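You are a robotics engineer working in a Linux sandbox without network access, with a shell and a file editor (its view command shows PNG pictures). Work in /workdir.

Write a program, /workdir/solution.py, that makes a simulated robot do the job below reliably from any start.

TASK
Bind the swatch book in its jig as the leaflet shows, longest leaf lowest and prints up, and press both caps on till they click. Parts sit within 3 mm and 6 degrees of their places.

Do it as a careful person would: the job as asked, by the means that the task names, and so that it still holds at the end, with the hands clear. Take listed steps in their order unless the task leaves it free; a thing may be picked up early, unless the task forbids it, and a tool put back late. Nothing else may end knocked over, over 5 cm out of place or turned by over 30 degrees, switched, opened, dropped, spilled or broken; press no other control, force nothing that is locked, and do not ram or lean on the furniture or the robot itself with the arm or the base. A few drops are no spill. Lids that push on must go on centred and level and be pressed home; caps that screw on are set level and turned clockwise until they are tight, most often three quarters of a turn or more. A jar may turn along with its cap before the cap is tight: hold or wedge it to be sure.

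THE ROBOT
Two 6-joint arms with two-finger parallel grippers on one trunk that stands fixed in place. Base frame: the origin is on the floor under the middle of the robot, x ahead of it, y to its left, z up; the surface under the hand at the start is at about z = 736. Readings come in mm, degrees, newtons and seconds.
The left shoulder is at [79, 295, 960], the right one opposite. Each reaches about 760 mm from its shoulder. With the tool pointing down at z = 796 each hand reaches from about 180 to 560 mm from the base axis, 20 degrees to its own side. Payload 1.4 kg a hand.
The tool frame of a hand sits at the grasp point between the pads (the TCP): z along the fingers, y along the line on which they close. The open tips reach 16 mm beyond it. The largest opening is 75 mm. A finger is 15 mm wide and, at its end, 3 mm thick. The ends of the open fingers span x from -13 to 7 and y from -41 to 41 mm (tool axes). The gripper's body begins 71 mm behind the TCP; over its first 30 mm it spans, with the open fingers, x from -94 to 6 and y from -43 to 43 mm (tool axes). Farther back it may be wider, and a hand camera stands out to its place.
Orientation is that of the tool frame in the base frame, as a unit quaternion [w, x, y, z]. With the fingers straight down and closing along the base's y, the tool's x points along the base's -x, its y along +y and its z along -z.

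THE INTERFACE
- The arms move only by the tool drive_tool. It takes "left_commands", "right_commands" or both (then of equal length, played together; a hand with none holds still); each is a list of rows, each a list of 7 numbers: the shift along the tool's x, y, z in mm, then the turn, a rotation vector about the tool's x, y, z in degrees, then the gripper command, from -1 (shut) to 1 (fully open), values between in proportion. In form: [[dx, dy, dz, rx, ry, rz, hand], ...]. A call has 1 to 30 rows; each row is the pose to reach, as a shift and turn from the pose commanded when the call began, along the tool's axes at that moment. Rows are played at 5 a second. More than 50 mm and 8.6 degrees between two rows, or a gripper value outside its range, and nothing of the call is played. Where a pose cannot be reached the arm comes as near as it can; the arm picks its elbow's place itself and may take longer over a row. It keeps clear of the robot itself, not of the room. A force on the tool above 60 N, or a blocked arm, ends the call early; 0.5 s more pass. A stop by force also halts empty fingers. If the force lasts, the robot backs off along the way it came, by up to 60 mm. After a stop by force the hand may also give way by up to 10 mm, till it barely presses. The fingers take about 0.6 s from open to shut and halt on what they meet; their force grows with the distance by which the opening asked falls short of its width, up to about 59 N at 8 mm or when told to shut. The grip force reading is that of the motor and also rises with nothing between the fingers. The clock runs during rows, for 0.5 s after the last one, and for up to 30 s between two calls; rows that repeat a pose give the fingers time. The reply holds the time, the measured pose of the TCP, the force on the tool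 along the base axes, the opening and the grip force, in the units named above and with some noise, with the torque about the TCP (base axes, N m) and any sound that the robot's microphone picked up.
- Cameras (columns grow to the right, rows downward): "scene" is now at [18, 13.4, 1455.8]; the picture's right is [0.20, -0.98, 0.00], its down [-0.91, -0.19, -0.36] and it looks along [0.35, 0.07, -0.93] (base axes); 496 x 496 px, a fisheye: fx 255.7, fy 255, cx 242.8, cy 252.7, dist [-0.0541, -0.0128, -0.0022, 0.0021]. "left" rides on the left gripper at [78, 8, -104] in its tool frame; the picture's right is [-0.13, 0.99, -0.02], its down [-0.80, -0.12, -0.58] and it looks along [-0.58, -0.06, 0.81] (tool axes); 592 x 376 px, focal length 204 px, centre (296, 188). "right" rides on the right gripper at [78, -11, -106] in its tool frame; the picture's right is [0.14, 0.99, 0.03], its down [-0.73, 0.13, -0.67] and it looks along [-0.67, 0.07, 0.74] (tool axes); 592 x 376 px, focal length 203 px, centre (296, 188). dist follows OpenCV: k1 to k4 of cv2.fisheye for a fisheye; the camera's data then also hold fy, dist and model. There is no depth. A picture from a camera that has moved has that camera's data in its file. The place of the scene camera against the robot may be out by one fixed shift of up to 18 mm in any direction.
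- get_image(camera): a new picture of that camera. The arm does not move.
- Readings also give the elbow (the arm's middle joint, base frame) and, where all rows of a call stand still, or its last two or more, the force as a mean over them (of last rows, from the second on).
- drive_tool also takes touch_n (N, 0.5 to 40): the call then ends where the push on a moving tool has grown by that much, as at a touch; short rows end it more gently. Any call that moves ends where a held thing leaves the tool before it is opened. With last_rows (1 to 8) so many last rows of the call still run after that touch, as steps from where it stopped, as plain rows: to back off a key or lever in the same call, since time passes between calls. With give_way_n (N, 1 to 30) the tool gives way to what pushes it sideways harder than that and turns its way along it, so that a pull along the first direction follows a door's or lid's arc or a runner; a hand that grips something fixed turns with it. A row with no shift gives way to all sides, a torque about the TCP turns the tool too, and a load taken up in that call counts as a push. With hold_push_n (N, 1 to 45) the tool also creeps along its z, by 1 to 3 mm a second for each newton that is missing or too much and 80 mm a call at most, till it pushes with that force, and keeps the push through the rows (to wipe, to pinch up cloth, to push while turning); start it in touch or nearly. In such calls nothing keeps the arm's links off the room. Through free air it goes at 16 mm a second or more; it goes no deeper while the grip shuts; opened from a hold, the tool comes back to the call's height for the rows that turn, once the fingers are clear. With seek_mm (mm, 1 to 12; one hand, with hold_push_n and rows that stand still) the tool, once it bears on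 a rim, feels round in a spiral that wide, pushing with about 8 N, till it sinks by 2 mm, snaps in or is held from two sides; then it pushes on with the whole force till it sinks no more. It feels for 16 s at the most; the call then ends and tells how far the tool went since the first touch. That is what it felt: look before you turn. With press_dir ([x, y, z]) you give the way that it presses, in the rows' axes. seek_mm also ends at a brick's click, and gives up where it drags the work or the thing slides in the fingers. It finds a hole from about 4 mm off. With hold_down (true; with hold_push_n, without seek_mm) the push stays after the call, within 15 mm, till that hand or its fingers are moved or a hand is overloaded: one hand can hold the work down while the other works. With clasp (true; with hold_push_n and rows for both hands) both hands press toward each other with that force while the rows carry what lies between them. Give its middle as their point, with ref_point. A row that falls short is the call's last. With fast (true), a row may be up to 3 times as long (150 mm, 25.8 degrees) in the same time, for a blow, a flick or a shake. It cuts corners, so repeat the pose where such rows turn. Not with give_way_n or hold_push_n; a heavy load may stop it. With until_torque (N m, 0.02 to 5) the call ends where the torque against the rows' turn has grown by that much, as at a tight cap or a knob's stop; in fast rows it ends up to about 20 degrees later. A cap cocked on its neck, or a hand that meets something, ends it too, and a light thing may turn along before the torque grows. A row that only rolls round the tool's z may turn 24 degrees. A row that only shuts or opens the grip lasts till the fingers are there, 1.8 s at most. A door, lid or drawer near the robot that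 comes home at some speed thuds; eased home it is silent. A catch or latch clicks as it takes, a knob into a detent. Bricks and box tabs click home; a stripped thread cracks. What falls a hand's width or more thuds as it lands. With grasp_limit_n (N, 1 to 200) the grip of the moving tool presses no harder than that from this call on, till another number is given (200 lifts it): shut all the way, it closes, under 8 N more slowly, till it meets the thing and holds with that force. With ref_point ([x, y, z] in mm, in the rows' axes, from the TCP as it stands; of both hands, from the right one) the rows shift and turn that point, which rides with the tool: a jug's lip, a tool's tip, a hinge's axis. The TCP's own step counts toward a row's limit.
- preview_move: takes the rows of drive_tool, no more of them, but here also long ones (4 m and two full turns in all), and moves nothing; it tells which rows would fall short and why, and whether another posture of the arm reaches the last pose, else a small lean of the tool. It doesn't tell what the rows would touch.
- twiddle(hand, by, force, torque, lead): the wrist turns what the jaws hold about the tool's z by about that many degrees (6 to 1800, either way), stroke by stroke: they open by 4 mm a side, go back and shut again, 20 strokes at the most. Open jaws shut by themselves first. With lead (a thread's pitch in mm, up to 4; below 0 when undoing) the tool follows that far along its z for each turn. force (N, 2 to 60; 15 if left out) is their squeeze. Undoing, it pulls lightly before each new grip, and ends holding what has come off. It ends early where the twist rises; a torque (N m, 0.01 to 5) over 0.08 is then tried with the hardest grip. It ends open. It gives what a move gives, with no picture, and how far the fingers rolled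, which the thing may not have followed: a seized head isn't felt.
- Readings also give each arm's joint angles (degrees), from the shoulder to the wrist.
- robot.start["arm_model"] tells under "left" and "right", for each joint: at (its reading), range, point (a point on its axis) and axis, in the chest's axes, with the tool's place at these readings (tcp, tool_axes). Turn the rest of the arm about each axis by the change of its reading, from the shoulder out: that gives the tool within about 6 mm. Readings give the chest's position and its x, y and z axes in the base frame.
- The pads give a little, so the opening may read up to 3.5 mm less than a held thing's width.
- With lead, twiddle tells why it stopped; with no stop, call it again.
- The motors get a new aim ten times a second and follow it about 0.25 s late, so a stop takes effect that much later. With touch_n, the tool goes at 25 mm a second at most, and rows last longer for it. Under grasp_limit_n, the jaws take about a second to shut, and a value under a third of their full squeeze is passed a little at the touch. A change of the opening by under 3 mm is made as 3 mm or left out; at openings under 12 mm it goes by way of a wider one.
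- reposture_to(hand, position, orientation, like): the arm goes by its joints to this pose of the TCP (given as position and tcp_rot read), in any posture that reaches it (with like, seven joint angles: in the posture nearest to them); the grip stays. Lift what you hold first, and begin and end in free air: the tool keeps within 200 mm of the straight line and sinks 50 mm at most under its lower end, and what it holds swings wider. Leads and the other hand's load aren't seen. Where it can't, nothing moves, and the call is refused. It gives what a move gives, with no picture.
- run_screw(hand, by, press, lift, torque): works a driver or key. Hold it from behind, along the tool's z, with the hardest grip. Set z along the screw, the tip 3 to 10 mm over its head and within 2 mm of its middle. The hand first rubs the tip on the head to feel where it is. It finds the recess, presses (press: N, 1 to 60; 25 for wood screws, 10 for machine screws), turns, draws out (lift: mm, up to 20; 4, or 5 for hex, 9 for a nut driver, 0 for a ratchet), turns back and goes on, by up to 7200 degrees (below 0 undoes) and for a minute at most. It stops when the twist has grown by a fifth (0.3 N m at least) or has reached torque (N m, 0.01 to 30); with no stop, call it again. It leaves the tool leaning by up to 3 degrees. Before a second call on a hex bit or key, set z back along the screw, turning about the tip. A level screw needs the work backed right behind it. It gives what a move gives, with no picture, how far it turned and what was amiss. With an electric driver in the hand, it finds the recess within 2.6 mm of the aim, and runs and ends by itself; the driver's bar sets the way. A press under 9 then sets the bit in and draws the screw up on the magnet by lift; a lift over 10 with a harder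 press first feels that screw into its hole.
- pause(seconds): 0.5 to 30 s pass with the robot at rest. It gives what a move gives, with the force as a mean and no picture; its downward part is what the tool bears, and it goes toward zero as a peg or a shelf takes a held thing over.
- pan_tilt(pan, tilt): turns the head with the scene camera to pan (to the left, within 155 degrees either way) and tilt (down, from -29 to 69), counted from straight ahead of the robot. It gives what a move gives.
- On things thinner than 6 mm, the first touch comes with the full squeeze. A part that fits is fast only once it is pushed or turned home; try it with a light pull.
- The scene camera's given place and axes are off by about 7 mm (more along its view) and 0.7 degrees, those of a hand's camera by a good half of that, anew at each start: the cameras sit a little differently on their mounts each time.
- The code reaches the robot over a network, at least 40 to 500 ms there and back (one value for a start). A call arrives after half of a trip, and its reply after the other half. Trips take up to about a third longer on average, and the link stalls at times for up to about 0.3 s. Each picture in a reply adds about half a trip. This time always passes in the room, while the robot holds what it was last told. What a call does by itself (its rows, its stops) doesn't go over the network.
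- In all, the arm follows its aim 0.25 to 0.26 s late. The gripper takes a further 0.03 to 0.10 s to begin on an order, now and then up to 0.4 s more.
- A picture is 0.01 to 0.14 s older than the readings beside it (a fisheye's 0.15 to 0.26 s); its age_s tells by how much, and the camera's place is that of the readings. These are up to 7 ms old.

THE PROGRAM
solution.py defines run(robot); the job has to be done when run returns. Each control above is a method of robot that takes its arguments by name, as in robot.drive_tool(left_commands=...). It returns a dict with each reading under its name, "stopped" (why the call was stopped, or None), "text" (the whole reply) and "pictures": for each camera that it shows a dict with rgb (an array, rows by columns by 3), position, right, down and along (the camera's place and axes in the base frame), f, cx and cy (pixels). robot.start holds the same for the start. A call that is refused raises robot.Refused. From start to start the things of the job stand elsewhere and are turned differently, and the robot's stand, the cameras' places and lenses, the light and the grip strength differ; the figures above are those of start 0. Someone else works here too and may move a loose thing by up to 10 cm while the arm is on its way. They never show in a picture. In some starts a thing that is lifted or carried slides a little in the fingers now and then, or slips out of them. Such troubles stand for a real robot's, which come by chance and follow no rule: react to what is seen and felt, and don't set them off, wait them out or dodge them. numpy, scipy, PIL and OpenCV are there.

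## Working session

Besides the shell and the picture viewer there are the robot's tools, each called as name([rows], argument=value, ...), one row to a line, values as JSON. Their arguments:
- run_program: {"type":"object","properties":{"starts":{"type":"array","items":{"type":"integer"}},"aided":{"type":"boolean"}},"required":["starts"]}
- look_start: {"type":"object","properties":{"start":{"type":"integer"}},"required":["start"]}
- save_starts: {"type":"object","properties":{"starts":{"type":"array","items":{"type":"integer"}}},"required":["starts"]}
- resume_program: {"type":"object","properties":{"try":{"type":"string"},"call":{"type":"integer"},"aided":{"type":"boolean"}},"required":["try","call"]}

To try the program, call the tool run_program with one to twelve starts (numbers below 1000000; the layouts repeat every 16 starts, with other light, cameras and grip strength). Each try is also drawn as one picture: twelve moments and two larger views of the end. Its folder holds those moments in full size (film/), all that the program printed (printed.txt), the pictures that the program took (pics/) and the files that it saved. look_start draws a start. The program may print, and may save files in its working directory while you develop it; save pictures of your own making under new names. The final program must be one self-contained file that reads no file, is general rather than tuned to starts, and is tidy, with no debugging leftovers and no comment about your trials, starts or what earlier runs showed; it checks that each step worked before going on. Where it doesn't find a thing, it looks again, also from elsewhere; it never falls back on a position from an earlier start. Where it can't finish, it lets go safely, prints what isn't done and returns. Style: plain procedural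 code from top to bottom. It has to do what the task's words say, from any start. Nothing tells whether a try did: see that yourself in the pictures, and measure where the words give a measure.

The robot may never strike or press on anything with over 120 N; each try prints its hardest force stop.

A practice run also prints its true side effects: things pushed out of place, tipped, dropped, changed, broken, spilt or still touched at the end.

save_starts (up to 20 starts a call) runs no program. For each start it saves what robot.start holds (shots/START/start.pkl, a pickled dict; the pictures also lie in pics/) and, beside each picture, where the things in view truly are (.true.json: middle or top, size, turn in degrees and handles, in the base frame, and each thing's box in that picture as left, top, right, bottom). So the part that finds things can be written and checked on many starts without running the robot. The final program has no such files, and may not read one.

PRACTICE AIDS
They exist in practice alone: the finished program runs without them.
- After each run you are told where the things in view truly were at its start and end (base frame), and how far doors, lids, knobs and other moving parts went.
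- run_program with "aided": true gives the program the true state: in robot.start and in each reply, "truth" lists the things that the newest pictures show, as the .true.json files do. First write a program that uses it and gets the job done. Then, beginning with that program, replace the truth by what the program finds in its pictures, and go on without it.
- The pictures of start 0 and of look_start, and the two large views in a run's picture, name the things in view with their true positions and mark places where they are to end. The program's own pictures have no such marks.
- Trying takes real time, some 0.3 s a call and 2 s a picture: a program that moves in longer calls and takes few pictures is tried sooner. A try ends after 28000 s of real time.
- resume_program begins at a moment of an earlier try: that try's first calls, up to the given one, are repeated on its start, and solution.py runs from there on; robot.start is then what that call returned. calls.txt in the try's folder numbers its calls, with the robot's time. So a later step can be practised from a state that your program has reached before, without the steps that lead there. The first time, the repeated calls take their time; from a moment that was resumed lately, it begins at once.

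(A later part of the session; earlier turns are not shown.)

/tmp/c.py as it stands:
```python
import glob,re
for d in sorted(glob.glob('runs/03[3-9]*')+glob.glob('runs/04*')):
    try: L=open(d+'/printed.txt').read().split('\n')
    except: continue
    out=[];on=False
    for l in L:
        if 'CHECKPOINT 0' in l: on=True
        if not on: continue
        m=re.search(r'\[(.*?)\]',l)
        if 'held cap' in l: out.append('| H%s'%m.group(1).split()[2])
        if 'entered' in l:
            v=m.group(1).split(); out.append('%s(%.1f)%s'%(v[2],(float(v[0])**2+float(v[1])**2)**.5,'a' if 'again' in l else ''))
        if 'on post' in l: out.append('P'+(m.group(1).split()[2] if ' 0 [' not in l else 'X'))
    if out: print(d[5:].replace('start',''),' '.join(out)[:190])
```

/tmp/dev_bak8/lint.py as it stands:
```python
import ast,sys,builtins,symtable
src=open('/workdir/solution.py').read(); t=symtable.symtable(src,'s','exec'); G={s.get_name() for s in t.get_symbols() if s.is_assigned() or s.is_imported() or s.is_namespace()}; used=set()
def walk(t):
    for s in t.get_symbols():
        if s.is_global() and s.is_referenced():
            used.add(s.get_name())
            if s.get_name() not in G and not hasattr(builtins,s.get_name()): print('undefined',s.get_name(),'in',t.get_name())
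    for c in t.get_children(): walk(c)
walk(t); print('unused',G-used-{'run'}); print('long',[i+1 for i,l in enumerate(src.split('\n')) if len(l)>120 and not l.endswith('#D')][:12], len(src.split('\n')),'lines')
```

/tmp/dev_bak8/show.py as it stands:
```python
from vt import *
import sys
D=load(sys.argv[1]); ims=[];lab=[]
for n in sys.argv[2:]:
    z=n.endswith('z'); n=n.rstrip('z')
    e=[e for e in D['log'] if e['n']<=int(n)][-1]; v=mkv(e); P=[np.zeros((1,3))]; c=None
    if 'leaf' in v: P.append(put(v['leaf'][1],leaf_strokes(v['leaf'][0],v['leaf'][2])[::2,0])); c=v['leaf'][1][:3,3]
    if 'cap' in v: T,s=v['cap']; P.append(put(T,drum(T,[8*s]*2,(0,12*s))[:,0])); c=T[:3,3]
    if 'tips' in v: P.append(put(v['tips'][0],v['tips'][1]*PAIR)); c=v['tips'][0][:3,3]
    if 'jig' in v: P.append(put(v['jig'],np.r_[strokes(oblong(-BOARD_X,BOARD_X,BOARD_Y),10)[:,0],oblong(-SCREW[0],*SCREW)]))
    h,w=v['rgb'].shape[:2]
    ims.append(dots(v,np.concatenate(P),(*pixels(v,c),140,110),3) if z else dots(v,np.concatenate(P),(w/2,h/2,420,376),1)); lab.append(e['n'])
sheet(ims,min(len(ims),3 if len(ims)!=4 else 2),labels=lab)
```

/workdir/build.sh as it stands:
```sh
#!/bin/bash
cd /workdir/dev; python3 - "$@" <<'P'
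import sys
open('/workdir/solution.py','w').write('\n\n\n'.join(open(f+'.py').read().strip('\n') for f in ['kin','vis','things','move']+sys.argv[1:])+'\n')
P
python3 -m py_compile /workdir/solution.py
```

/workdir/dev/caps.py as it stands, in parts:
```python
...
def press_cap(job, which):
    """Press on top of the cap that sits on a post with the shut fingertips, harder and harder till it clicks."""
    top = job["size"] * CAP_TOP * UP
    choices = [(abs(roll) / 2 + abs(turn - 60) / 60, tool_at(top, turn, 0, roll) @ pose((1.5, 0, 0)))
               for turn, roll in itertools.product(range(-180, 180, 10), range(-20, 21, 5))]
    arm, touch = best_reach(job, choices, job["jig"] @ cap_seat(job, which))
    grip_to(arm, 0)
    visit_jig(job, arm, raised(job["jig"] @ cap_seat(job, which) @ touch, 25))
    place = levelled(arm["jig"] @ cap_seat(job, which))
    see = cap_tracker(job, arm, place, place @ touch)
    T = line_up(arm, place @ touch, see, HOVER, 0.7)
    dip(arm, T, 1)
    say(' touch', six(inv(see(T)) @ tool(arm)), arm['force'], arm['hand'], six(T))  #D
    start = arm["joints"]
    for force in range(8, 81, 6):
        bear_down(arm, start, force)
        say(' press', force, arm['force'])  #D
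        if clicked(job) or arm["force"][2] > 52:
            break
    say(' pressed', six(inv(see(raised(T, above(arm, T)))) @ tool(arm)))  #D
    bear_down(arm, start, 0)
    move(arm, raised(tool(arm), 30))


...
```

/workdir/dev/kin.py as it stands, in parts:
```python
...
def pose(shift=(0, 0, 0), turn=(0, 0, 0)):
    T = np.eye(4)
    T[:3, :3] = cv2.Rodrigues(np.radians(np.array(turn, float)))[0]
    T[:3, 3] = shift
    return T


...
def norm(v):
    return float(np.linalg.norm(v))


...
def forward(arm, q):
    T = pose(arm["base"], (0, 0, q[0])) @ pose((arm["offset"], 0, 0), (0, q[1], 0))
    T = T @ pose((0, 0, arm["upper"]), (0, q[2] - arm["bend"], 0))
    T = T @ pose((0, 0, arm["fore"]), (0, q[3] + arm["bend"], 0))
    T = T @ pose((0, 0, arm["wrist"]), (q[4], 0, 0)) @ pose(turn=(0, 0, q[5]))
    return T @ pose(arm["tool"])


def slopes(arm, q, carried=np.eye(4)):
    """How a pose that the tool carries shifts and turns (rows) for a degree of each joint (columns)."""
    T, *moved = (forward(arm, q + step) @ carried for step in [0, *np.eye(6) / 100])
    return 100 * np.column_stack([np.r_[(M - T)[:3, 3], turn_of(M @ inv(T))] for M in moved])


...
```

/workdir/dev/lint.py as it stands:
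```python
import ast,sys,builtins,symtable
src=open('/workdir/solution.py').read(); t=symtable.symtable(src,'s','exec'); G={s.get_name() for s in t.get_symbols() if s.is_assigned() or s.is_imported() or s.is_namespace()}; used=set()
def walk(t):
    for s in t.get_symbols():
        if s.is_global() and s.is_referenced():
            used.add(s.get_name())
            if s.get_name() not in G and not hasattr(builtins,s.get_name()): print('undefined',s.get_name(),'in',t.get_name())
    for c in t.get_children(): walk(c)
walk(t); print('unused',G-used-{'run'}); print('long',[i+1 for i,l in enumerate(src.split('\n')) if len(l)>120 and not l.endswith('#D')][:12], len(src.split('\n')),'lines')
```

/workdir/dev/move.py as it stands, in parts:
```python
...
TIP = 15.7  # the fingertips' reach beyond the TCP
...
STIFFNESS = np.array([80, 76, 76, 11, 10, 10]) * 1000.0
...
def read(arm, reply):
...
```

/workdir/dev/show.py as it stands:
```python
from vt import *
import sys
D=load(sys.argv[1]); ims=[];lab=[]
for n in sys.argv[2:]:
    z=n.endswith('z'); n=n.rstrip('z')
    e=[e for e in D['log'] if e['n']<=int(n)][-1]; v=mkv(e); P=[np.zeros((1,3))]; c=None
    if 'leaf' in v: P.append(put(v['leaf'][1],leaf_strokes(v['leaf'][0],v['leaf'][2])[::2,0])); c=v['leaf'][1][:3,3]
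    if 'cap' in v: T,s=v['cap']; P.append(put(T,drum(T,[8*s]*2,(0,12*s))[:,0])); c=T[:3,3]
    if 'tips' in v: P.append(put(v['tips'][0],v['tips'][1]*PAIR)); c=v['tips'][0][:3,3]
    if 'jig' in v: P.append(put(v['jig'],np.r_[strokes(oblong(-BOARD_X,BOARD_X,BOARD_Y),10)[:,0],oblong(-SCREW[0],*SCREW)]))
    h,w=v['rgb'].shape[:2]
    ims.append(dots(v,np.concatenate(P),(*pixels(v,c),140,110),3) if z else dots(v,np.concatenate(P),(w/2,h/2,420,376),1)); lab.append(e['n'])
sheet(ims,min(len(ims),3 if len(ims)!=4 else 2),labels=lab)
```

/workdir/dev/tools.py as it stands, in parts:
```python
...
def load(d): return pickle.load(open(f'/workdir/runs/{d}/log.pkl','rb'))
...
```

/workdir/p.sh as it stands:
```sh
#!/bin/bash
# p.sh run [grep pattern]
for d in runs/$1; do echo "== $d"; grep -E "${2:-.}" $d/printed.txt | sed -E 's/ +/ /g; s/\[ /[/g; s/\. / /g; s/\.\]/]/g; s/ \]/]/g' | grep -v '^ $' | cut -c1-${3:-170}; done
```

```bash
cd /workdir; ./p.sh '048_start1615' 'gauge|entered|on post|snap|SETB|tips|book' | cut -c1-130 | head -40; sed -n 1,101p dev/vis.py
```

```text
== runs/048_start1615
#26 gauge [-0.6 -3.8 -1.7 -0.1 -1.4 -0.1] [6.2, 2.6, 5.6]
#29 tips [105.71 5.69] 0.783 True
#44 entered [0.2 -0.8 -3.2 -0.1 -0.4 -0.1]
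#46 entered [0.3 -0.9 -6.7 -0.2 -0.6 -0] again
#50 on post 1 [-0.6 0.7 -3.6 0.2 0.4 0]
#75 REPLY ['heard: snap']
#82 on post 1 [0.9 -1.8 -4.2 0.1 0.3 -0]
#112 gauge [-0.8 -3.4 -0.6 -0.4 -0.6 -0.2] [-2.3, -0.3, 5.1]
#115 tips [106.57 4.17] 0.841 True
#136 entered [-0.5 -0.3 -6 -0.7 -0.9 -0.1]
#140 on post 1 [-0.5 -0.7 -2.9 -0.2 0.3 -0]
#172 REPLY ['heard: snap']
#179 on post 1 [0.4 -1.5 -3.9 -0.1 0.3 0]
The book is bound, and both caps have clicked.
# ---------------------------------------------------------------- pictures

OPEN = 75.0
# Outline of a finger in the tool frame, y counted from its pad: the outer edge down to the tip, then the inner one.
FINGER = np.array([(6, 22.5, -50), (5.75, 7.35, -13.47), (5.52, 2.6, 13.86), (5.52, 0, 13.86), (-6.73, -0.39, 12.54),
                   (-44.8, 1.72, -30)])


def camera_pose(picture):
    T = pose(picture["position"])
    T[:3, :3] = Rotation.from_matrix(np.column_stack([picture[k] for k in ("right", "down", "along")])).as_matrix()
    return T


def pixels(view, points):
    """Where points of the camera's frame lie in its picture."""
    if "dist" in view:
        r = np.hypot(points[..., 0], points[..., 1]) + 1e-9
        t = np.arctan2(r, points[..., 2])
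        gain = t * (1 + sum(k * t ** (2 * i + 2) for i, k in enumerate(view["dist"]))) / r
    else:
        gain = 1 / np.maximum(points[..., 2], 1)
    centre = np.array([view["cx"], view["cy"]]) - 0.5
    return points[..., :2] * gain[..., None] * [view["f"], view.get("fy", view["f"])] + centre


def sample(image, uv, how=cv2.INTER_CUBIC):
    uv = np.clip(uv, -9, 999).astype(np.float32)
    return cv2.remap(image, uv[..., 0], uv[..., 1], how)


def ramp(value, zero, one):
    return np.clip((value - zero) / (one - zero), 0, 1)


def hide(mask, uv, margin=2):
    corners = [np.round(uv).astype(np.int32)]
    cv2.fillPoly(mask, corners, 0)
    cv2.polylines(mask, corners, True, 0, 2 * margin)


def beside_gripper(view, mount, width):
    """1 where a hand's camera sees past its own gripper."""
    mask = np.ones(view["rgb"].shape[:2], np.float32)
    finger = np.vstack([[(6, 25, -66), (6, 25, -54)], FINGER, [(-85, 2, -75)]]) + [0, width / 2, 0]
    body = [(6, -75, -62), (6, 75, -62), (6, 75, -105), (6, -75, -105)]
    for outline in (finger, finger * [1, -1, 1], body):
        hide(mask, pixels(view, put(inv(mount), outline)))
    return mask


def plane_pixels(view, x, y, z):
    """Pixels of points of the base frame, and which of them the view shows."""
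    points = put(inv(view["pose"]), np.dstack([x, y, z + 0 * x]))
    uv = pixels(view, points)
    return uv, sample(view["clear"], uv, cv2.INTER_NEAREST) * (points[..., 2] > 30)


def table_colour(view, table):
    uv, seen = plane_pixels(view, *np.meshgrid(np.arange(240, 700, 6.0), np.arange(-600, 600, 6.0)), table)
    rgb = sample(cv2.blur(view["rgb"], (3, 3)), uv)[seen > 0] + 1.0
    if len(rgb) < 200:
        rgb = view["rgb"][view["clear"] > 0] + 1.0
    pale = rgb.min(1) / rgb.max(1)
    rgb = rgb[pale >= min(0.62, np.median(pale))]
    return np.median(rgb[rgb.sum(1) >= 0.6 * np.percentile(rgb.sum(1), 90)], 0)


def likeness(view, kind):
    """How much (0 to 1) each pixel has this kind of colour."""
    hue, sat, val = cv2.split(cv2.cvtColor(cv2.GaussianBlur(view["colour"], (0, 0), 0.6), cv2.COLOR_RGB2HSV))
    if kind in HUES:
        middle, spread, least_sat, least_val = HUES[kind]
        off = abs((hue - middle + 180) % 360 - 180)
        return (ramp(off, spread + 4, spread - 4) * ramp(sat, 0.7 * least_sat, 1.3 * least_sat)
                * ramp(val, 0.8 * least_val, 1.2 * least_val))
    if kind == "dark":
        return ramp(val, 0.62, 0.48) * ramp(sat * val, 0.17, 0.1)
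    if kind == "pale":
        return ramp(val, 0.55, 0.75) * ramp(sat, 0.25, 0.15)
    if kind == "coloured":
        return 1 - likeness(view, "pale")
    if kind == "tinted":
        return ramp(sat, 0.17, 0.28)
    grey = view["colour"].min(2)
    if kind == "clutter":
        edges = cv2.morphologyEx(cv2.GaussianBlur(grey, (0, 0), 1), cv2.MORPH_GRADIENT, np.ones((3, 3)))
        return np.maximum(ramp(edges, 0.08, 0.16), ramp(sat, 0.2, 0.3))
    patch = np.ones((5, 5) if "dist" in view else (15, 15))
    if kind == "lilac":
        blue = cv2.GaussianBlur(view["colour"][..., 2] - view["colour"][..., 1], (0, 0), 0.7)
        return ramp(cv2.morphologyEx(np.maximum(blue, -0.03), cv2.MORPH_TOPHAT, patch), 0.025, 0.1)
    paper = cv2.morphologyEx(cv2.blur(grey, (2, 2)), cv2.MORPH_CLOSE, patch)
    return ramp(grey / (paper + 0.01), 0.95, 0.7) * ramp(paper, 0.65, 0.85)


# Hue, its spread, least saturation and least brightness, with the table taken as white.
HUES = {"purple": (266, 27, 0.22, 0.25), "teal": (183, 24, 0.22, 0.3), "red": (354, 21, 0.4, 0.4),
        "yellow": (52, 18, 0.42, 0.75), "wood": (28, 24, 0.2, 0.25)}
```

View /workdir/pics/a.png

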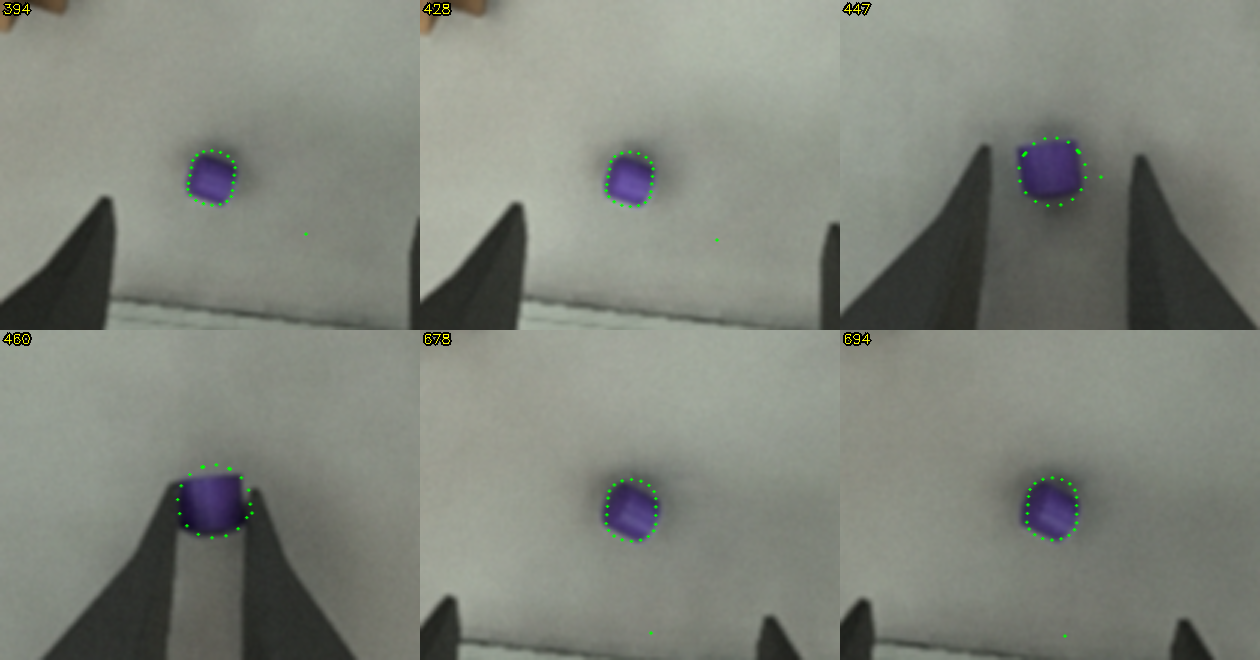

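```bash
cd /workdir; ./build.sh setup hand leaves caps job dbg && python3 dev/lint.py; cat dev/score.py; df -h /workdir | tail -1
```

```text
unused set()
long [474, 500, 541, 1122, 1306, 1359, 1371, 1406, 1415, 1418, 1441, 1661] 1888 lines
"score.py glob: end state by the logged truth"
import sys,re,os
from tools import *
for d in sorted(glob.glob('/workdir/runs/'+sys.argv[1]),key=lambda s:(s.split('_start')[0],int(s.split('start')[1]))):
    r=os.path.basename(d); txt=open(d+'/printed.txt').read()
    print(r,'L%d'%(int(r.split('start')[1])%16),'BOUND' if 'is bound' in txt else 'FAIL','CRASH'*('Traceback' in txt or 'Error' in txt),re.findall(r'#\d+','#0 '+txt)[-1],'setbacks',[(a,b[:22]) for a,b in re.findall(r'#(\d+) SETBACK (?:stopped.*\): )?(.*)',txt) if b!='dropped'][:9],'pop'*txt.count('pop'),'dips',len(re.findall('entered[^\n]*\]\n',txt)),'picks %d/%d'%(txt.count(' high '),txt.count('width')),end=' ')
    if not os.path.exists(d+'/log.pkl'): print('nolog'); continue
    D=load(r); first={}; last={}
    for e in D['log']:
        for t in e['truth'] or []: first.setdefault(t['name'],t); last[t['name']]=t
    if 'back cover' not in last: print(); continue
    c=last['back cover']; s=D['job'].get('size',1); a=np.radians(c['yaw']%180); R=np.array([[np.cos(a),np.sin(a)],[-np.sin(a),np.cos(a)]]); o=[]
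    for k,L in ('floral swatch leaf',215),('striped swatch leaf',180),('spotted swatch leaf',145),('zigzag swatch leaf',110),('title cover',75):
        if k in last: x,y=R@np.subtract(last[k]['centre'],c['centre'])[:2]-[s*(96+13-L/2),0]; o.append('%.1f,%.1f,%d'%(x,y,(last[k]['yaw']-c['yaw']+180)%360-180))
    caps={tuple(t['centre'][:2]):t['foot_top_z'][1]-c['foot_top_z'][1] for e in D['log'][-2:] for t in e['truth'] if t['name']=='post cap'}
    print('\n    ',' '.join(o),'caps',list(caps.values()),'moved',{k[:5]:int(np.linalg.norm(np.subtract(last[k]['centre'],first[k]['centre']))) for k in last if k[:4] in('back','long','shor')})
/dev/vda        252G   11G   71G  14% /
```

run_program(starts=[1647,2000,2005,2008,2009,2010,2011,2012,2013,2014,2015], aided=true)

```text
start 1647: the program ran to its end; ended at 1628 s after 714 calls; force stops 0; side effects: none; picture: runs/049_start1647/film.png
truly, at the start (base frame, mm): floral swatch leaf middle [529.0, 156.0, 757.0], turned -70.0 degrees; striped swatch leaf middle [421.0, -378.0, 757.0], turned 73.0 degrees; spotted swatch leaf middle [613.0, 187.0, 757.0], turned -70.0 degrees; zigzag swatch leaf middle [444.0, 126.0, 757.0], turned -70.0 degrees; title cover middle [510.0, -408.0, 757.0], turned -108.0 degrees; post cap middle [389.0, -105.0, 741.0], turned -170.0 degrees; short leaf rest middle [465.0, -391.0, 744.0], turned -107.0 degrees; long leaf rest middle [529.0, 156.0, 744.0], turned -70.0 degrees
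truly, at the end (base frame, mm): floral swatch leaf middle [536.0, -112.0, 751.0], turned -94.0 degrees; striped swatch leaf middle [538.0, -93.0, 755.0], turned -94.0 degrees; spotted swatch leaf middle [538.0, -75.0, 760.0], turned -95.0 degrees; zigzag swatch leaf middle [540.0, -56.0, 764.0], turned -95.0 degrees; title cover middle [541.0, -37.0, 768.0], turned -96.0 degrees; short leaf rest middle [464.0, -391.0, 744.0], turned -107.0 degrees

start 2000: the program ran to its end; ended at 1513 s after 1062 calls; force stops 0; side effects: none; picture: runs/049_start2000/film.png
truly, at the start (base frame, mm): floral swatch leaf middle [366.0, 336.0, 757.0], turned -69.0 degrees; striped swatch leaf middle [312.0, -208.0, 758.0], turned 80.0 degrees; spotted swatch leaf middle [452.0, 369.0, 753.0], turned -70.0 degrees; zigzag swatch leaf middle [281.0, 303.0, 741.0], turned -69.0 degrees; title cover middle [419.0, -199.0, 758.0], turned 99.0 degrees; post cap middle [290.0, -21.0, 744.0], turned -54.0 degrees; post cap middle [566.0, -248.0, 744.0], turned 26.0 degrees; back cover middle [381.0, 73.0, 764.0], turned -93.0 degrees; short leaf rest middle [377.0, -206.0, 746.0], turned -83.0 degrees; long leaf rest middle [405.0, 381.0, 745.0], turned -20.0 degrees; leaflet middle [716.0, 136.0, 864.0], turned -108.0 degrees
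truly, at the end (base frame, mm): floral swatch leaf middle [381.0, 76.0, 754.0], turned -93.0 degrees; striped swatch leaf middle [382.0, 95.0, 758.0], turned -93.0 degrees; spotted swatch leaf middle [383.0, 113.0, 762.0], turned -93.0 degrees; zigzag swatch leaf middle [384.0, 132.0, 766.0], turned -93.0 degrees; title cover middle [386.0, 151.0, 771.0], turned -93.0 degrees; post cap middle [372.0, 178.0, 781.0], turned -4.0 degrees; post cap middle [402.0, 177.0, 781.0], turned 93.0 degrees; long leaf rest middle [400.0, 386.0, 745.0], turned -18.0 degrees; short leaf rest middle [377.0, -206.0, 746.0], turned -83.0 degrees

start 2005: the program ran to its end; ended at 1772 s after 1009 calls; force stops 0; side effects: none; picture: runs/049_start2005/film.png
truly, at the start (base frame, mm): floral swatch leaf middle [328.0, 395.0, 759.0], turned -92.0 degrees; striped swatch leaf middle [291.0, -244.0, 758.0], turned 78.0 degrees; spotted swatch leaf middle [424.0, 392.0, 759.0], turned -92.0 degrees; zigzag swatch leaf middle [234.0, 398.0, 759.0], turned -110.0 degrees; title cover middle [374.0, -262.0, 758.0], turned 90.0 degrees; post cap middle [619.0, -208.0, 743.0], turned -4.0 degrees; post cap middle [529.0, 33.0, 743.0], turned -134.0 degrees; back cover middle [390.0, 52.0, 759.0], turned -85.0 degrees; long leaf rest middle [328.0, 395.0, 747.0], turned -92.0 degrees; short leaf rest middle [334.0, -253.0, 746.0], turned -102.0 degrees; leaflet middle [685.0, 116.0, 870.0], turned -90.0 degrees
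truly, at the end (base frame, mm): floral swatch leaf middle [389.0, 54.0, 749.0], turned -85.0 degrees; striped swatch leaf middle [388.0, 71.0, 753.0], turned -85.0 degrees; spotted swatch leaf middle [386.0, 89.0, 757.0], turned -85.0 degrees; zigzag swatch leaf middle [384.0, 106.0, 761.0], turned -85.0 degrees; title cover middle [383.0, 123.0, 765.0], turned -85.0 degrees; post cap middle [394.0, 149.0, 775.0], turned 170.0 degrees; post cap middle [366.0, 146.0, 775.0], turned 106.0 degrees; long leaf rest middle [333.0, 393.0, 747.0], turned -91.0 degrees; short leaf rest middle [322.0, -257.0, 746.0], turned -103.0 degrees

start 2008: the program ran to its end; ended at 1421 s after 747 calls; force stops 0; side effects: none; picture: runs/049_start2008/film.png
truly, at the start (base frame, mm): floral swatch leaf middle [493.0, 255.0, 761.0], turned -102.0 degrees; striped swatch leaf middle [477.0, -331.0, 760.0], turned 72.0 degrees; spotted swatch leaf middle [577.0, 237.0, 761.0], turned -102.0 degrees; zigzag swatch leaf middle [409.0, 274.0, 761.0], turned -102.0 degrees; title cover middle [556.0, -381.0, 760.0], turned -131.0 degrees; post cap middle [582.0, -497.0, 745.0], turned -155.0 degrees; post cap middle [548.0, -194.0, 745.0], turned -3.0 degrees; short leaf rest middle [519.0, -355.0, 748.0], turned -126.0 degrees; long leaf rest middle [493.0, 255.0, 748.0], turned -102.0 degrees
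truly, at the end (base frame, mm): floral swatch leaf middle [470.0, -56.0, 751.0], turned -88.0 degrees; striped swatch leaf middle [469.0, -38.0, 755.0], turned -88.0 degrees; spotted swatch leaf middle [469.0, -22.0, 758.0], turned -87.0 degrees; zigzag swatch leaf middle [469.0, -4.0, 762.0], turned -87.0 degrees; title cover middle [467.0, 12.0, 766.0], turned -87.0 degrees; post cap middle [480.0, 36.0, 776.0], turned -92.0 degrees; post cap middle [453.0, 35.0, 776.0], turned 20.0 degrees; short leaf rest middle [511.0, -352.0, 748.0], turned -127.0 degrees; long leaf rest middle [493.0, 255.0, 748.0], turned -102.0 degrees

start 2009: the program ran to its end; ended at 1287 s after 992 calls; force stops 0; side effects: none; picture: runs/049_start2009/film.png
truly, at the start (base frame, mm): floral swatch leaf middle [360.0, 281.0, 754.0], turned -57.0 degrees; striped swatch leaf middle [311.0, -235.0, 751.0], turned 85.0 degrees; spotted swatch leaf middle [430.0, 328.0, 754.0], turned -57.0 degrees; zigzag swatch leaf middle [290.0, 235.0, 754.0], turned -57.0 degrees; title cover middle [400.0, -227.0, 751.0], turned 83.0 degrees; post cap middle [373.0, -375.0, 738.0], turned -60.0 degrees; post cap middle [324.0, -109.0, 738.0], turned 158.0 degrees; long leaf rest middle [360.0, 281.0, 741.0], turned -57.0 degrees; back cover middle [402.0, 30.0, 754.0], turned -85.0 degrees; short leaf rest middle [360.0, -219.0, 740.0], turned -103.0 degrees
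truly, at the end (base frame, mm): floral swatch leaf middle [401.0, 32.0, 744.0], turned -85.0 degrees; striped swatch leaf middle [399.0, 50.0, 748.0], turned -86.0 degrees; spotted swatch leaf middle [399.0, 67.0, 752.0], turned -85.0 degrees; zigzag swatch leaf middle [397.0, 84.0, 756.0], turned -85.0 degrees; title cover middle [395.0, 102.0, 760.0], turned -85.0 degrees; post cap middle [408.0, 128.0, 770.0], turned -115.0 degrees; post cap middle [380.0, 125.0, 770.0], turned -82.0 degrees; long leaf rest middle [360.0, 281.0, 741.0], turned -57.0 degrees; short leaf rest middle [363.0, -222.0, 740.0], turned -102.0 degrees

start 2010: the program ran to its end; ended at 1335 s after 649 calls; force stops 0; side effects: none; picture: runs/049_start2010/film.png
truly, at the start (base frame, mm): floral swatch leaf middle [404.0, 260.0, 763.0], turned -105.0 degrees; striped swatch leaf middle [267.0, -261.0, 760.0], turned 75.0 degrees; spotted swatch leaf middle [489.0, 237.0, 763.0], turned -105.0 degrees; zigzag swatch leaf middle [315.0, 298.0, 763.0], turned -115.0 degrees; title cover middle [357.0, -260.0, 760.0], turned 86.0 degrees; post cap middle [446.0, -360.0, 747.0], turned -155.0 degrees; post cap middle [528.0, -385.0, 747.0], turned 172.0 degrees; short leaf rest middle [312.0, -248.0, 749.0], turned -106.0 degrees; back cover middle [386.0, -25.0, 763.0], turned -96.0 degrees; long leaf rest middle [404.0, 260.0, 750.0], turned -105.0 degrees; leaflet middle [683.0, 15.0, 878.0], turned -104.0 degrees
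truly, at the end (base frame, mm): floral swatch leaf middle [384.0, -22.0, 753.0], turned -97.0 degrees; striped swatch leaf middle [388.0, -4.0, 757.0], turned -96.0 degrees; spotted swatch leaf middle [389.0, 13.0, 761.0], turned -97.0 degrees; zigzag swatch leaf middle [392.0, 30.0, 765.0], turned -96.0 degrees; title cover middle [393.0, 48.0, 769.0], turned -97.0 degrees; post cap middle [382.0, 73.0, 778.0], turned 157.0 degrees; post cap middle [410.0, 70.0, 778.0], turned -147.0 degrees; short leaf rest middle [302.0, -254.0, 749.0], turned -104.0 degrees; long leaf rest middle [408.0, 258.0, 750.0], turned -105.0 degrees

start 2011: the program ran to its end; ended at 1362 s after 600 calls; force stops 0; side effects: none; picture: runs/049_start2011/film.png
truly, at the start (base frame, mm): floral swatch leaf middle [490.0, 263.0, 771.0], turned -67.0 degrees; striped swatch leaf middle [450.0, -300.0, 771.0], turned 111.0 degrees; spotted swatch leaf middle [572.0, 298.0, 771.0], turned -67.0 degrees; zigzag swatch leaf middle [394.0, 239.0, 771.0], turned -80.0 degrees; title cover middle [539.0, -267.0, 771.0], turned -56.0 degrees; post cap middle [351.0, 10.0, 756.0], turned -2.0 degrees; post cap middle [754.0, -247.0, 756.0], turned 69.0 degrees; short leaf rest middle [494.0, -284.0, 759.0], turned -69.0 degrees; long leaf rest middle [490.0, 263.0, 759.0], turned -67.0 degrees
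truly, at the end (base frame, mm): floral swatch leaf middle [485.0, 3.0, 766.0], turned -95.0 degrees; striped swatch leaf middle [487.0, 20.0, 770.0], turned -95.0 degrees; spotted swatch leaf middle [490.0, 39.0, 774.0], turned -94.0 degrees; zigzag swatch leaf middle [491.0, 57.0, 779.0], turned -95.0 degrees; title cover middle [493.0, 76.0, 783.0], turned -95.0 degrees; post cap middle [480.0, 103.0, 793.0], turned -114.0 degrees; post cap middle [509.0, 100.0, 793.0], turned -92.0 degrees; short leaf rest middle [498.0, -281.0, 759.0], turned -69.0 degrees; long leaf rest middle [496.0, 265.0, 759.0], turned -67.0 degrees

start 2012: the program ran to its end; ended at 1505 s after 608 calls; force stops 0; side effects: none; picture: runs/049_start2012/film.png
truly, at the start (base frame, mm): floral swatch leaf middle [509.0, 392.0, 766.0], turned -72.0 degrees; striped swatch leaf middle [365.0, -257.0, 767.0], turned 87.0 degrees; spotted swatch leaf middle [599.0, 421.0, 766.0], turned -72.0 degrees; zigzag swatch leaf middle [418.0, 362.0, 760.0], turned -72.0 degrees; title cover middle [453.0, -257.0, 767.0], turned 85.0 degrees; post cap middle [464.0, -374.0, 751.0], turned 77.0 degrees; post cap middle [485.0, -107.0, 751.0], turned -79.0 degrees; short leaf rest middle [410.0, -259.0, 755.0], turned -93.0 degrees; long leaf rest middle [521.0, 373.0, 754.0], turned -52.0 degrees
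truly, at the end (base frame, mm): floral swatch leaf middle [482.0, 45.0, 757.0], turned -94.0 degrees; striped swatch leaf middle [484.0, 62.0, 761.0], turned -94.0 degrees; spotted swatch leaf middle [485.0, 80.0, 765.0], turned -94.0 degrees; zigzag swatch leaf middle [486.0, 97.0, 769.0], turned -94.0 degrees; title cover middle [487.0, 115.0, 773.0], turned -94.0 degrees; post cap middle [503.0, 138.0, 783.0], turned -59.0 degrees; post cap middle [475.0, 140.0, 783.0], turned -173.0 degrees; short leaf rest middle [410.0, -259.0, 755.0], turned -93.0 degrees; long leaf rest middle [520.0, 372.0, 754.0], turned -52.0 degrees

start 2013: the program ran to its end; ended at 1667 s after 704 calls; force stops 0; side effects: none; picture: runs/049_start2013/film.png
truly, at the start (base frame, mm): floral swatch leaf middle [538.0, 334.0, 767.0], turned -68.0 degrees; striped swatch leaf middle [493.0, -352.0, 766.0], turned 100.0 degrees; spotted swatch leaf middle [624.0, 369.0, 767.0], turned -68.0 degrees; zigzag swatch leaf middle [430.0, 289.0, 767.0], turned -49.0 degrees; title cover middle [575.0, -346.0, 766.0], turned 117.0 degrees; post cap middle [578.0, -81.0, 752.0], turned -166.0 degrees; short leaf rest middle [538.0, -362.0, 755.0], turned -63.0 degrees; long leaf rest middle [538.0, 334.0, 755.0], turned -68.0 degrees
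truly, at the end (base frame, mm): floral swatch leaf middle [531.0, 6.0, 758.0], turned -93.0 degrees; striped swatch leaf middle [531.0, 23.0, 761.0], turned -93.0 degrees; spotted swatch leaf middle [532.0, 41.0, 765.0], turned -93.0 degrees; zigzag swatch leaf middle [533.0, 58.0, 769.0], turned -93.0 degrees; title cover middle [534.0, 75.0, 773.0], turned -92.0 degrees; post cap middle [549.0, 98.0, 783.0], turned -117.0 degrees; post cap middle [521.0, 100.0, 783.0], turned -110.0 degrees; short leaf rest middle [533.0, -363.0, 755.0], turned -65.0 degrees; long leaf rest middle [535.0, 331.0, 755.0], turned -67.0 degrees

start 2014: the program ran to its end; ended at 1545 s after 670 calls; force stops 0; side effects: none; picture: runs/049_start2014/film.png
truly, at the start (base frame, mm): floral swatch leaf middle [455.0, 244.0, 760.0], turned -62.0 degrees; striped swatch leaf middle [386.0, -241.0, 760.0], turned 82.0 degrees; spotted swatch leaf middle [539.0, 289.0, 760.0], turned -62.0 degrees; zigzag swatch leaf middle [371.0, 199.0, 760.0], turned -62.0 degrees; title cover middle [471.0, -255.0, 760.0], turned -99.0 degrees; post cap middle [304.0, -202.0, 744.0], turned 29.0 degrees; post cap middle [412.0, 95.0, 744.0], turned -7.0 degrees; back cover middle [475.0, -11.0, 765.0], turned -93.0 degrees; long leaf rest middle [455.0, 244.0, 748.0], turned -62.0 degrees; short leaf rest middle [430.0, -247.0, 747.0], turned -98.0 degrees
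truly, at the end (base frame, mm): floral swatch leaf middle [476.0, -8.0, 754.0], turned -93.0 degrees; striped swatch leaf middle [477.0, 11.0, 759.0], turned -93.0 degrees; spotted swatch leaf middle [477.0, 28.0, 763.0], turned -93.0 degrees; zigzag swatch leaf middle [479.0, 47.0, 767.0], turned -93.0 degrees; title cover middle [480.0, 65.0, 771.0], turned -93.0 degrees; post cap middle [466.0, 93.0, 782.0], turned -133.0 degrees; post cap middle [495.0, 91.0, 782.0], turned -147.0 degrees; long leaf rest middle [455.0, 244.0, 748.0], turned -62.0 degrees; short leaf rest middle [430.0, -247.0, 747.0], turned -98.0 degrees

start 2015: the program ran to its end; ended at 1325 s after 652 calls; force stops 0; side effects: none; picture: runs/049_start2015/film.png
truly, at the start (base frame, mm): floral swatch leaf middle [529.0, 156.0, 757.0], turned -70.0 degrees; striped swatch leaf middle [421.0, -378.0, 757.0], turned 73.0 degrees; spotted swatch leaf middle [613.0, 187.0, 757.0], turned -70.0 degrees; zigzag swatch leaf middle [444.0, 126.0, 757.0], turned -70.0 degrees; title cover middle [510.0, -408.0, 757.0], turned -108.0 degrees; post cap middle [598.0, -326.0, 741.0], turned -83.0 degrees; post cap middle [389.0, -105.0, 741.0], turned -170.0 degrees; back cover middle [530.0, -109.0, 762.0], turned -93.0 degrees; short leaf rest middle [465.0, -391.0, 744.0], turned -107.0 degrees; long leaf rest middle [529.0, 156.0, 744.0], turned -70.0 degrees
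truly, at the end (base frame, mm): floral swatch leaf middle [544.0, -108.0, 751.0], turned -95.0 degrees; striped swatch leaf middle [545.0, -88.0, 755.0], turned -95.0 degrees; spotted swatch leaf middle [547.0, -70.0, 760.0], turned -95.0 degrees; zigzag swatch leaf middle [549.0, -51.0, 764.0], turned -94.0 degrees; title cover middle [550.0, -32.0, 768.0], turned -95.0 degrees; short leaf rest middle [465.0, -391.0, 744.0], turned -107.0 degrees
```

```bash
cd /workdir/dev; python3 -W ignore score.py '049*'; cd ..; sed -i "s/glob.glob('runs\/03\[3-9\]\*')+glob.glob('runs\/04\*')/glob.glob('runs\/'+__import__('sys').argv[1])/" /tmp/c.py; sed -i "s/        if 'held cap' in l/        if 'gauge' in l: out.append('G'+m.group(1).split()[2])\n        if 'held cap' in l/" /tmp/c.py; cp /tmp/c.py dev/capstat.py; python3 dev/capstat.py '049*'
```

```text
049_start1647 L15 BOUND  #706 setbacks [('261', 'not where it was expec'), ('587', 'the arm was blocked (h'), ('588', 'the arm fell short')]  dips 10 picks 14/12 
     0.4,0.1,0 0.7,-0.5,0 -0.1,0.7,-1 0.2,0.1,-1 0.4,0.4,-2 caps [6.0, 6.0] moved {'short': 1, 'back ': 7, 'long ': 3}
049_start2000 L0 BOUND  #1056 setbacks [('9', 'the arm fell short'), ('347', 'the held thing left th')]  dips 8 picks 19/12 
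     0.4,0.1,0 0.5,0.1,0 -0.3,0.0,0 -0.2,0.0,0 0.0,-1.0,0 caps [7.0, 7.0] moved {'long ': 7, 'short': 0, 'back ': 1}
049_start2005 L5 BOUND  #1003 setbacks [('76', 'the jig is not where i'), ('335', 'the jig is not where i')]  dips 9 picks 20/13 
     0.5,-0.2,0 0.1,-0.7,0 0.9,-0.2,0 0.6,0.3,0 0.2,-0.2,0 caps [6.0, 6.0] moved {'long ': 5, 'short': 12, 'back ': 1}
049_start2008 L8 BOUND  #736 setbacks [('220', 'not where it was expec')]  dips 8 picks 16/9 
     -0.5,-0.0,0 0.6,0.3,0 -0.3,-0.2,1 0.8,-0.9,1 -0.1,0.6,1 caps [5.0, 5.0] moved {'short': 8, 'long ': 0, 'back ': 4}
049_start2009 L9 BOUND  #982 setbacks [('692', 'the arm fell short')]  dips 8 picks 13/10 
     0.6,0.8,0 1.1,1.2,-1 0.5,-0.2,0 -0.0,0.3,0 0.5,0.7,0 caps [6.0, 6.0] moved {'long ': 0, 'short': 4, 'back ': 0}
049_start2010 L10 BOUND  #638 setbacks []  dips 7 picks 13/10 
     0.4,1.2,-1 1.2,-0.9,0 0.6,-0.1,-1 0.3,-1.3,0 0.7,-0.4,-1 caps [6.0, 6.0] moved {'short': 11, 'long ': 4, 'back ': 1}
049_start2011 L11 BOUND  #589 setbacks [('50', 'the arm fell short')]  dips 7 picks 13/12 
     1.3,1.3,0 -0.1,0.7,0 0.6,-0.6,1 0.1,-0.0,0 0.7,-0.3,0 caps [7.0, 7.0] moved {'short': 5, 'long ': 6, 'back ': 2}
049_start2012 L12 BOUND  #597 setbacks []  dips 7 picks 20/13 
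     0.5,0.1,0 0.0,-0.7,0 0.5,-0.4,0 -0.0,-0.2,0 0.5,0.0,0 caps [6.0, 6.0] moved {'short': 0, 'long ': 1, 'back ': 1}
049_start2013 L13 BOUND  #693 setbacks [('155', 'not where it was expec')]  dips 10 picks 15/13 
     0.6,-1.9,0 0.2,-1.0,0 0.9,-1.1,0 0.6,-1.2,0 0.3,-1.3,1 caps [6.0, 6.0] moved {'short': 5, 'long ': 4, 'back ': 1}
049_start2014 L14 BOUND  #659 setbacks []  dips 8 picks 12/10 
     0.5,-0.9,0 1.0,-0.9,0 -0.6,-0.0,0 -0.0,-1.0,0 -0.5,-1.1,0 caps [6.0, 6.0] moved {'long ': 0, 'short': 0, 'back ': 1}
049_start2015 L15 BOUND  #644 setbacks []  dips 7 picks 13/12 
     -0.5,-0.9,0 0.8,-0.2,0 0.2,-0.6,0 0.6,-0.9,1 0.9,-0.3,0 caps [6.0, 6.0] moved {'short': 0, 'back ': 13, 'long ': 4}
049_1647 | H20.1 G-1.4 -3.7(0.6) -3.8(0.4)a -3.5(0.7) -3.9(0.6)a -5.5(1.4) P-4.8 P-4.9 | H22.2 G-1.7 -2.5(0.9) -3.4(0.7)a -2.4(2.2) -5.4(2.2)a P-4. P-4.9
049_2000 | H17.6 G0.2 -8.(0.2) P-4.1 P-4.3 | H24.3 | H19. G3.5 -3.(2.0) -3.1(2.7)a -5.3(0.9) P-2.5 P-3.7
049_2005 | H19.2 G0.4 -0.5(2.4) -0.2(3.1)a -0.3(2.3) -0.3(2.8)a -6.9(0.4) P-0.9 P-2.2 | H18.6 G0.8 -5.8(0.2) P-0.7 P-1.6
049_2008 | H20.1 G-2.4 -5.4(0.2) -6.2(0.2)a P-4. P-5.4 | H20.7 G-1.7 -2.7(0.5) -3.2(0.3)a -5.7(0.6) P-3.7 P-4.3
049_2009 | H20.3 G-0. -7.5(0.2) P-1.1 P-1.9 | H19.6 G1.1 -3.2(0.4) -7.8(0.8)a P-0.6 P-1.7
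049_2010 | H19.2 G0.3 -6.4(0.2) P-1.1 P-2.6 | H23.3 G-1.7 -4.9(0.1) -6.6(0.2)a P-1.1 P-2.2
049_2011 | H19.3 G0. -4.(1.2) -5.8(1.1)a P-2.1 P-2.6 | H19.9 | H21.8 G0.6 -4.7(1.2) -8.5(0.4)a P-1.1 P-2.2
049_2012 | H21.7 | H19.2 G0.3 -7.2(0.4) P-3.1 P-3.2 | H20. | H20.5 G0.3 -7.1(0.7) P-1.8 P-2.7
049_2013 | H20.1 | H19.2 G-1.9 -6.3(0.6) P-4.7 P-5.2 | H23.2 | H23.8 G-0.9 -6.1(0.4) P-2.9 P-3.1
049_2014 | H22.9 G1.2 -3.(0.8) -7.6(0.3)a P-0.2 P-0.8 | H21.1 G1.4 -4.5(0.1) -6.7(0.2)a P0. P-0.8
049_2015 | H21.2 G0.2 -3.1(0.3) -5.7(0.4)a P-1.3 P-0.9 | H18.2 G1.2 -4.(0.6) -6.4(0.7)a P-0.7 P-1.3
```

```bash
cd /workdir; f(){ ./p.sh "049_start$1" '' 400 | awk -F'[# ]' -v a=$2 -v b=$3 '$2>=a && $2<=b' | cut -c1-${4:-330}; echo; }; f 1647 578 600; f 2000 0 12; f 2009 680 700; f 2011 40 56; f 2005 70 77 120; f 2005 325 336 120; f 1647 250 266 120; f 2008 210 226 120; f 2013 148 160 120
```

```text
#578 hover [1.1 3 -5.3 -0.7 0.9 0.1] taps 0 elbow 58
#580 touch [0.3 3.4 -3.3 -0.7 1 0.2] [0.4, 0.0, 4.8] right [527.9 -9.5 802.9 117 127.2 11.1]
#581 press 8 [7.0, 2.7, 8.9]
#582 press 14 [4.4, 2.1, 15.2]
#583 press 20 [3.3, 2.6, 19.1]
#584 press 26 [4.3, 2.8, 25.0]
#585 press 32 [6.5, 4.5, 29.9]
#586 press 38 [8.9, 5.4, 35.8]
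#587 REPLY ['heard: snap', 'stopped in row 5 (right hand): the arm was blocked (hand on something outside); the commanded pose is now the measured one']
#587 SETBACK stopped in row 5 (right hand): the arm was blocked (hand on something outside); the commanded pose is now the measured one
#588 REPLY ["right hand out of reach, approached as far as the arm can: row 1 (row 1: the arm can't take that pose from this posture; short by 0.0 mm and 3.0 degrees)"]
#588 SETBACK the arm fell short
#589 REGAIN right True [-0.45 2.33 -7.76 5.47 -1.13 0.83]
#591 on post 1 [0.6 1.8 -4.9 0.1 0.3 0]
#591 CHECKPOINT 1
#596 scene caps [(0.93, array([558., -8])), (0.92, array([600., -324])), (0.45, array([558., -204])), (0.41, array([512., -218])), (0.26, array([514., -192]))]
#599 found cap 1 [605.5 -326 733.5 -0.1 -0 -0]
#599 plan right [601.6 -332.8 753.1 -139.3 -80.4 -37.3] [559.7 -20 806.6 -110.4 -110.4 -29.6] True

#9 REPLY ["right hand out of reach, approached as far as the arm can: row 16 (row 16: the arm would meet the robot's body; short by 4.0 mm and 1.0 degrees)"]
#9 SETBACK the arm fell short
#10 REGAIN right True [-1.28 0.73 -2.32 1.5 -0.12 1.1]
#12 jig view right 0.921

#686 plan left [318.2 -107.4 755.9 -168.8 -45.2 -22.2] [380.6 127.6 797.3 -42.8 -159.8 -5.6] True
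#692 REPLY ["left hand out of reach, approached as far as the arm can: row 16 (row 16: the arm would meet the robot's body; short by 7.0 mm and 2.0 degrees)"]
#692 SETBACK the arm fell short
#698 REGAIN left True [1.98 -0.43 1.65 -0.56 0.31 1.26]

#44 hover [2.9 -2.7 -13.4 1 0 -0.2] taps 1 elbow 59
#46 short 1.42
#47 stack -5.11
#48 hover [0.9 0.3 0.1 0.5 0.1 -0.1] taps 1 elbow 59
#49 width 63 64.4
#50 REPLY ['left hand out of reach, approached as far as the arm can: row 7 (row 7: joint 6 at its end (1 is at the shoulder); short by 3.0 mm and 1.0 degrees)']
#50 SETBACK the arm fell short
#55 REGAIN left True [0.6 2.76 -0.51 -0.15 -0.14 2.44]

#70 high -1.41 [-0.5 -1 1.4 0.1 1 -0.1] 2.44 0.5
#71 width 52.8 53.6
#73 held [-0.2 0.4 0.8 -0.1 0.1 0.5]
#76 jig quality 0.408
#76 SETBACK the jig is not where it was expected

#326 hover [-4.9 -1.2 -15.1 -0.6 -1.4 0.1] taps 4 elbow 74
#327 hover [-5.3 1.6 -14.9 -1.3 -1.3 0.1] taps 0 elbow 74
#329 high -0.249 [1.6 -0.6 0.6 -0.5 1.2 0.2] 0.5 2.5
#330 width 52.8 53.6
#332 held [-2.1 0.5 -0.4 0 0.4 0.6]
#335 jig quality 0.487
#335 SETBACK the jig is not where it was expected

#255 found spotted leaf 0.805 [387.5 -166.7 734.5 -1.2 1.1 113.5]
#258 take right [-42.7 0 13 179.3 0 15.7] 0.819 [388.4 -166 735.1 -1 1 113.4]
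#261 leaf quality 0.343
#261 SETBACK not where it was expected
#263 found spotted leaf 0.819 [364.5 -150 736.7 0.4 -0.5 112.9]
#266 take right [-42.7 0 13 179.3 0 15.7] 0.874 [364.2 -146.8 735.9 -0.8 0.6 113.3]

#217 found spotted leaf 0.885 [338.5 36.7 746.8 6.5 -4 108.5]
#220 leaf quality 0.267
#220 SETBACK not where it was expected
#222 found spotted leaf 0.573 [302.5 107.3 747.6 0.8 -0.1 108.7]
#224 found spotted leaf 0.494 [303.8 104.5 741 0.7 -0.2 109.1]

#152 take left [-38.6 0 12.4 179.8 -0 -7.9] 0.929 [392.5 42.4 754.9 0.9 -0.1 101.6]
#155 leaf quality 0.227
#155 SETBACK not where it was expected
```

```bash
cd /workdir/dev; cat > /tmp/pr.py <<'E'
from vt import *
import os
R=[]
for d in sorted(glob.glob('/workdir/runs/03[3-9]*')+glob.glob('/workdir/runs/04*')):
    txt=open(d+'/printed.txt').read()
    if ' touch ' not in txt or not os.path.exists(d+'/log.pkl'): continue
    D=load(os.path.basename(d))
    for e in D['log']:
        s=[l for l in e.get('said',[]) if l.startswith(' press ')]
        if s and 'touch' in e['said'][0]:
            arm=[x for x in D['job']['arms'] if x['hand']==e['hand']][0]; F=float(s[-1].split()[1])+6*('blocked' in ' '.join(e['said']))
            J=slopes(arm,e['joints']+arm['error'],pose((0,0,TIP))); dq=np.degrees(np.degrees(-J[2])*F/STIFFNESS)
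            R.append((norm((forward(arm,e['joints']+dq)-forward(arm,e['joints']))[:3,3]),d[-13:],F,s[-1].split(None,2)[2],dq.round(1)[1:4].tolist(),int(e['joints'][2]),'blocked' in ' '.join(e['said'])))
R.sort()
for r in R[-16:]: print(round(r[0]),*r[1:])
print(sorted(int(r[2]) for r in R))
E
PYTHONPATH=$PYTHONPATH:. python3 -W ignore /tmp/pr.py
```

```text
143 037_start1611 32.0 [-0.1, 0.2, 30.0] [11.5, 6.3, 2.9] 62 False
171 049_start2008 38.0 [-2.8, 1.2, 33.7] [13.6, 7.3, 2.1] 61 False
173 049_start2008 44.0 [-1.0, -0.8, 40.1] [15.2, 7.9, -1.9] 61 False
181 048_start1615 26.0 [6.8, 3.0, 24.4] [10.9, 6.4, 10.7] 53 False
193 045_start1631 32.0 [-5.8, -4.1, 28.4] [12.7, 7.3, 9.7] 59 False
193 044_start1631 32.0 [6.2, 2.8, 29.2] [12.8, 7.3, 9.7] 59 False
194 046_start1631 32.0 [0.1, -0.4, 29.3] [12.8, 7.3, 9.7] 58 False
195 048_start1615 32.0 [-0.5, 0.6, 28.1] [12.8, 7.4, 10.0] 58 False
196 049_start2015 26.0 [5.2, 2.6, 25.1] [11.1, 6.7, 13.1] 60 False
197 049_start2015 32.0 [4.0, 1.0, 29.4] [13.0, 7.5, 10.1] 54 False
199 049_start2013 38.0 [1.0, -0.8, 36.0] [14.7, 8.1, 7.1] 54 False
216 045_start1631 32.0 [-1.9, -0.9, 30.7] [13.3, 7.8, 12.9] 57 False
220 046_start1631 32.0 [5.5, 2.4, 29.4] [13.4, 7.9, 13.5] 57 False
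228 047_start1615 38.0 [2.1, 2.2, 34.1] [15.2, 8.8, 12.0] 58 False
255 049_start1647 38.0 [6.9, 3.8, 35.2] [16.0, 9.4, 15.8] 56 False
264 049_start1647 44.0 [8.9, 5.4, 35.8] [17.8, 10.3, 14.5] 58 True
[14, 14, 14, 14, 14, 14, 14, 14, 14, 14, 14, 20, 20, 20, 20, 20, 20, 20, 20, 20, 20, 26, 26, 26, 26, 26, 26, 26, 26, 32, 32, 32, 32, 32, 32, 32, 32, 32, 32, 32, 32, 32, 32, 32, 32, 32, 38, 38, 38, 38, 38, 38, 38, 44, 44, 44, 44, 44, 44, 44]
```

```bash
cd /workdir/dev; sed -i 's/for force in range(8, 81, 6):/for force in 8, 14, 20, 26, 32, 38, 48, 58, 70:/' caps.py; python3 -W ignore show.py 049_start2005 73 76 335 40; cd ..; ./p.sh 049_start2005 | awk -F'[# ]' '$2>=30 && $2<=110' | grep -v hover | cut -c1-120
```

```text
#31 cover [95.6 -0.3 0 0 0 -0.1] 0.99 1
#33 tips [95.21 -0.47] 0.797 True
#33 CHECKPOINT floral leaf
#37 scene floral leaf [(1.09, array([328., 488])), (0.91, array([322., 267])), (0.79, array([328., 513])), (0.75, array(
#43 found floral leaf 0.959 [330.1 487.7 760.3 0.8 0.4 88]
#49 take left [-42.7 0 10.9 179.3 0 15.7] 0.938 [328.3 488.4 760.2 1.1 0.5 88.3]
#57 high 0.335 [0.5 -0.1 -0.2 -0.1 0.7 0] 7.44 0.5
#58 width 52.8 53.5
#70 high -1.41 [-0.5 -1 1.4 0.1 1 -0.1] 2.44 0.5
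#71 width 52.8 53.6
#73 held [-0.2 0.4 0.8 -0.1 0.1 0.5]
#76 jig quality 0.408
#76 SETBACK the jig is not where it was expected
#87 found floral leaf 0.898 [325 488.8 761.1 1 0.2 88.5]
#93 take left [-32.7 0 10.9 179.3 0 15.7] 0.948 [323.2 489.7 759.9 1.5 0.6 88.7]
#101 high -1.61 [-0.5 -1.2 1.6 0.5 0.6 0.2] 2.44 0.5
#107 high -2.05 [-0.9 -1.7 1.9 -0.1 -0.6 -0.1] 2.44 -0.304
```

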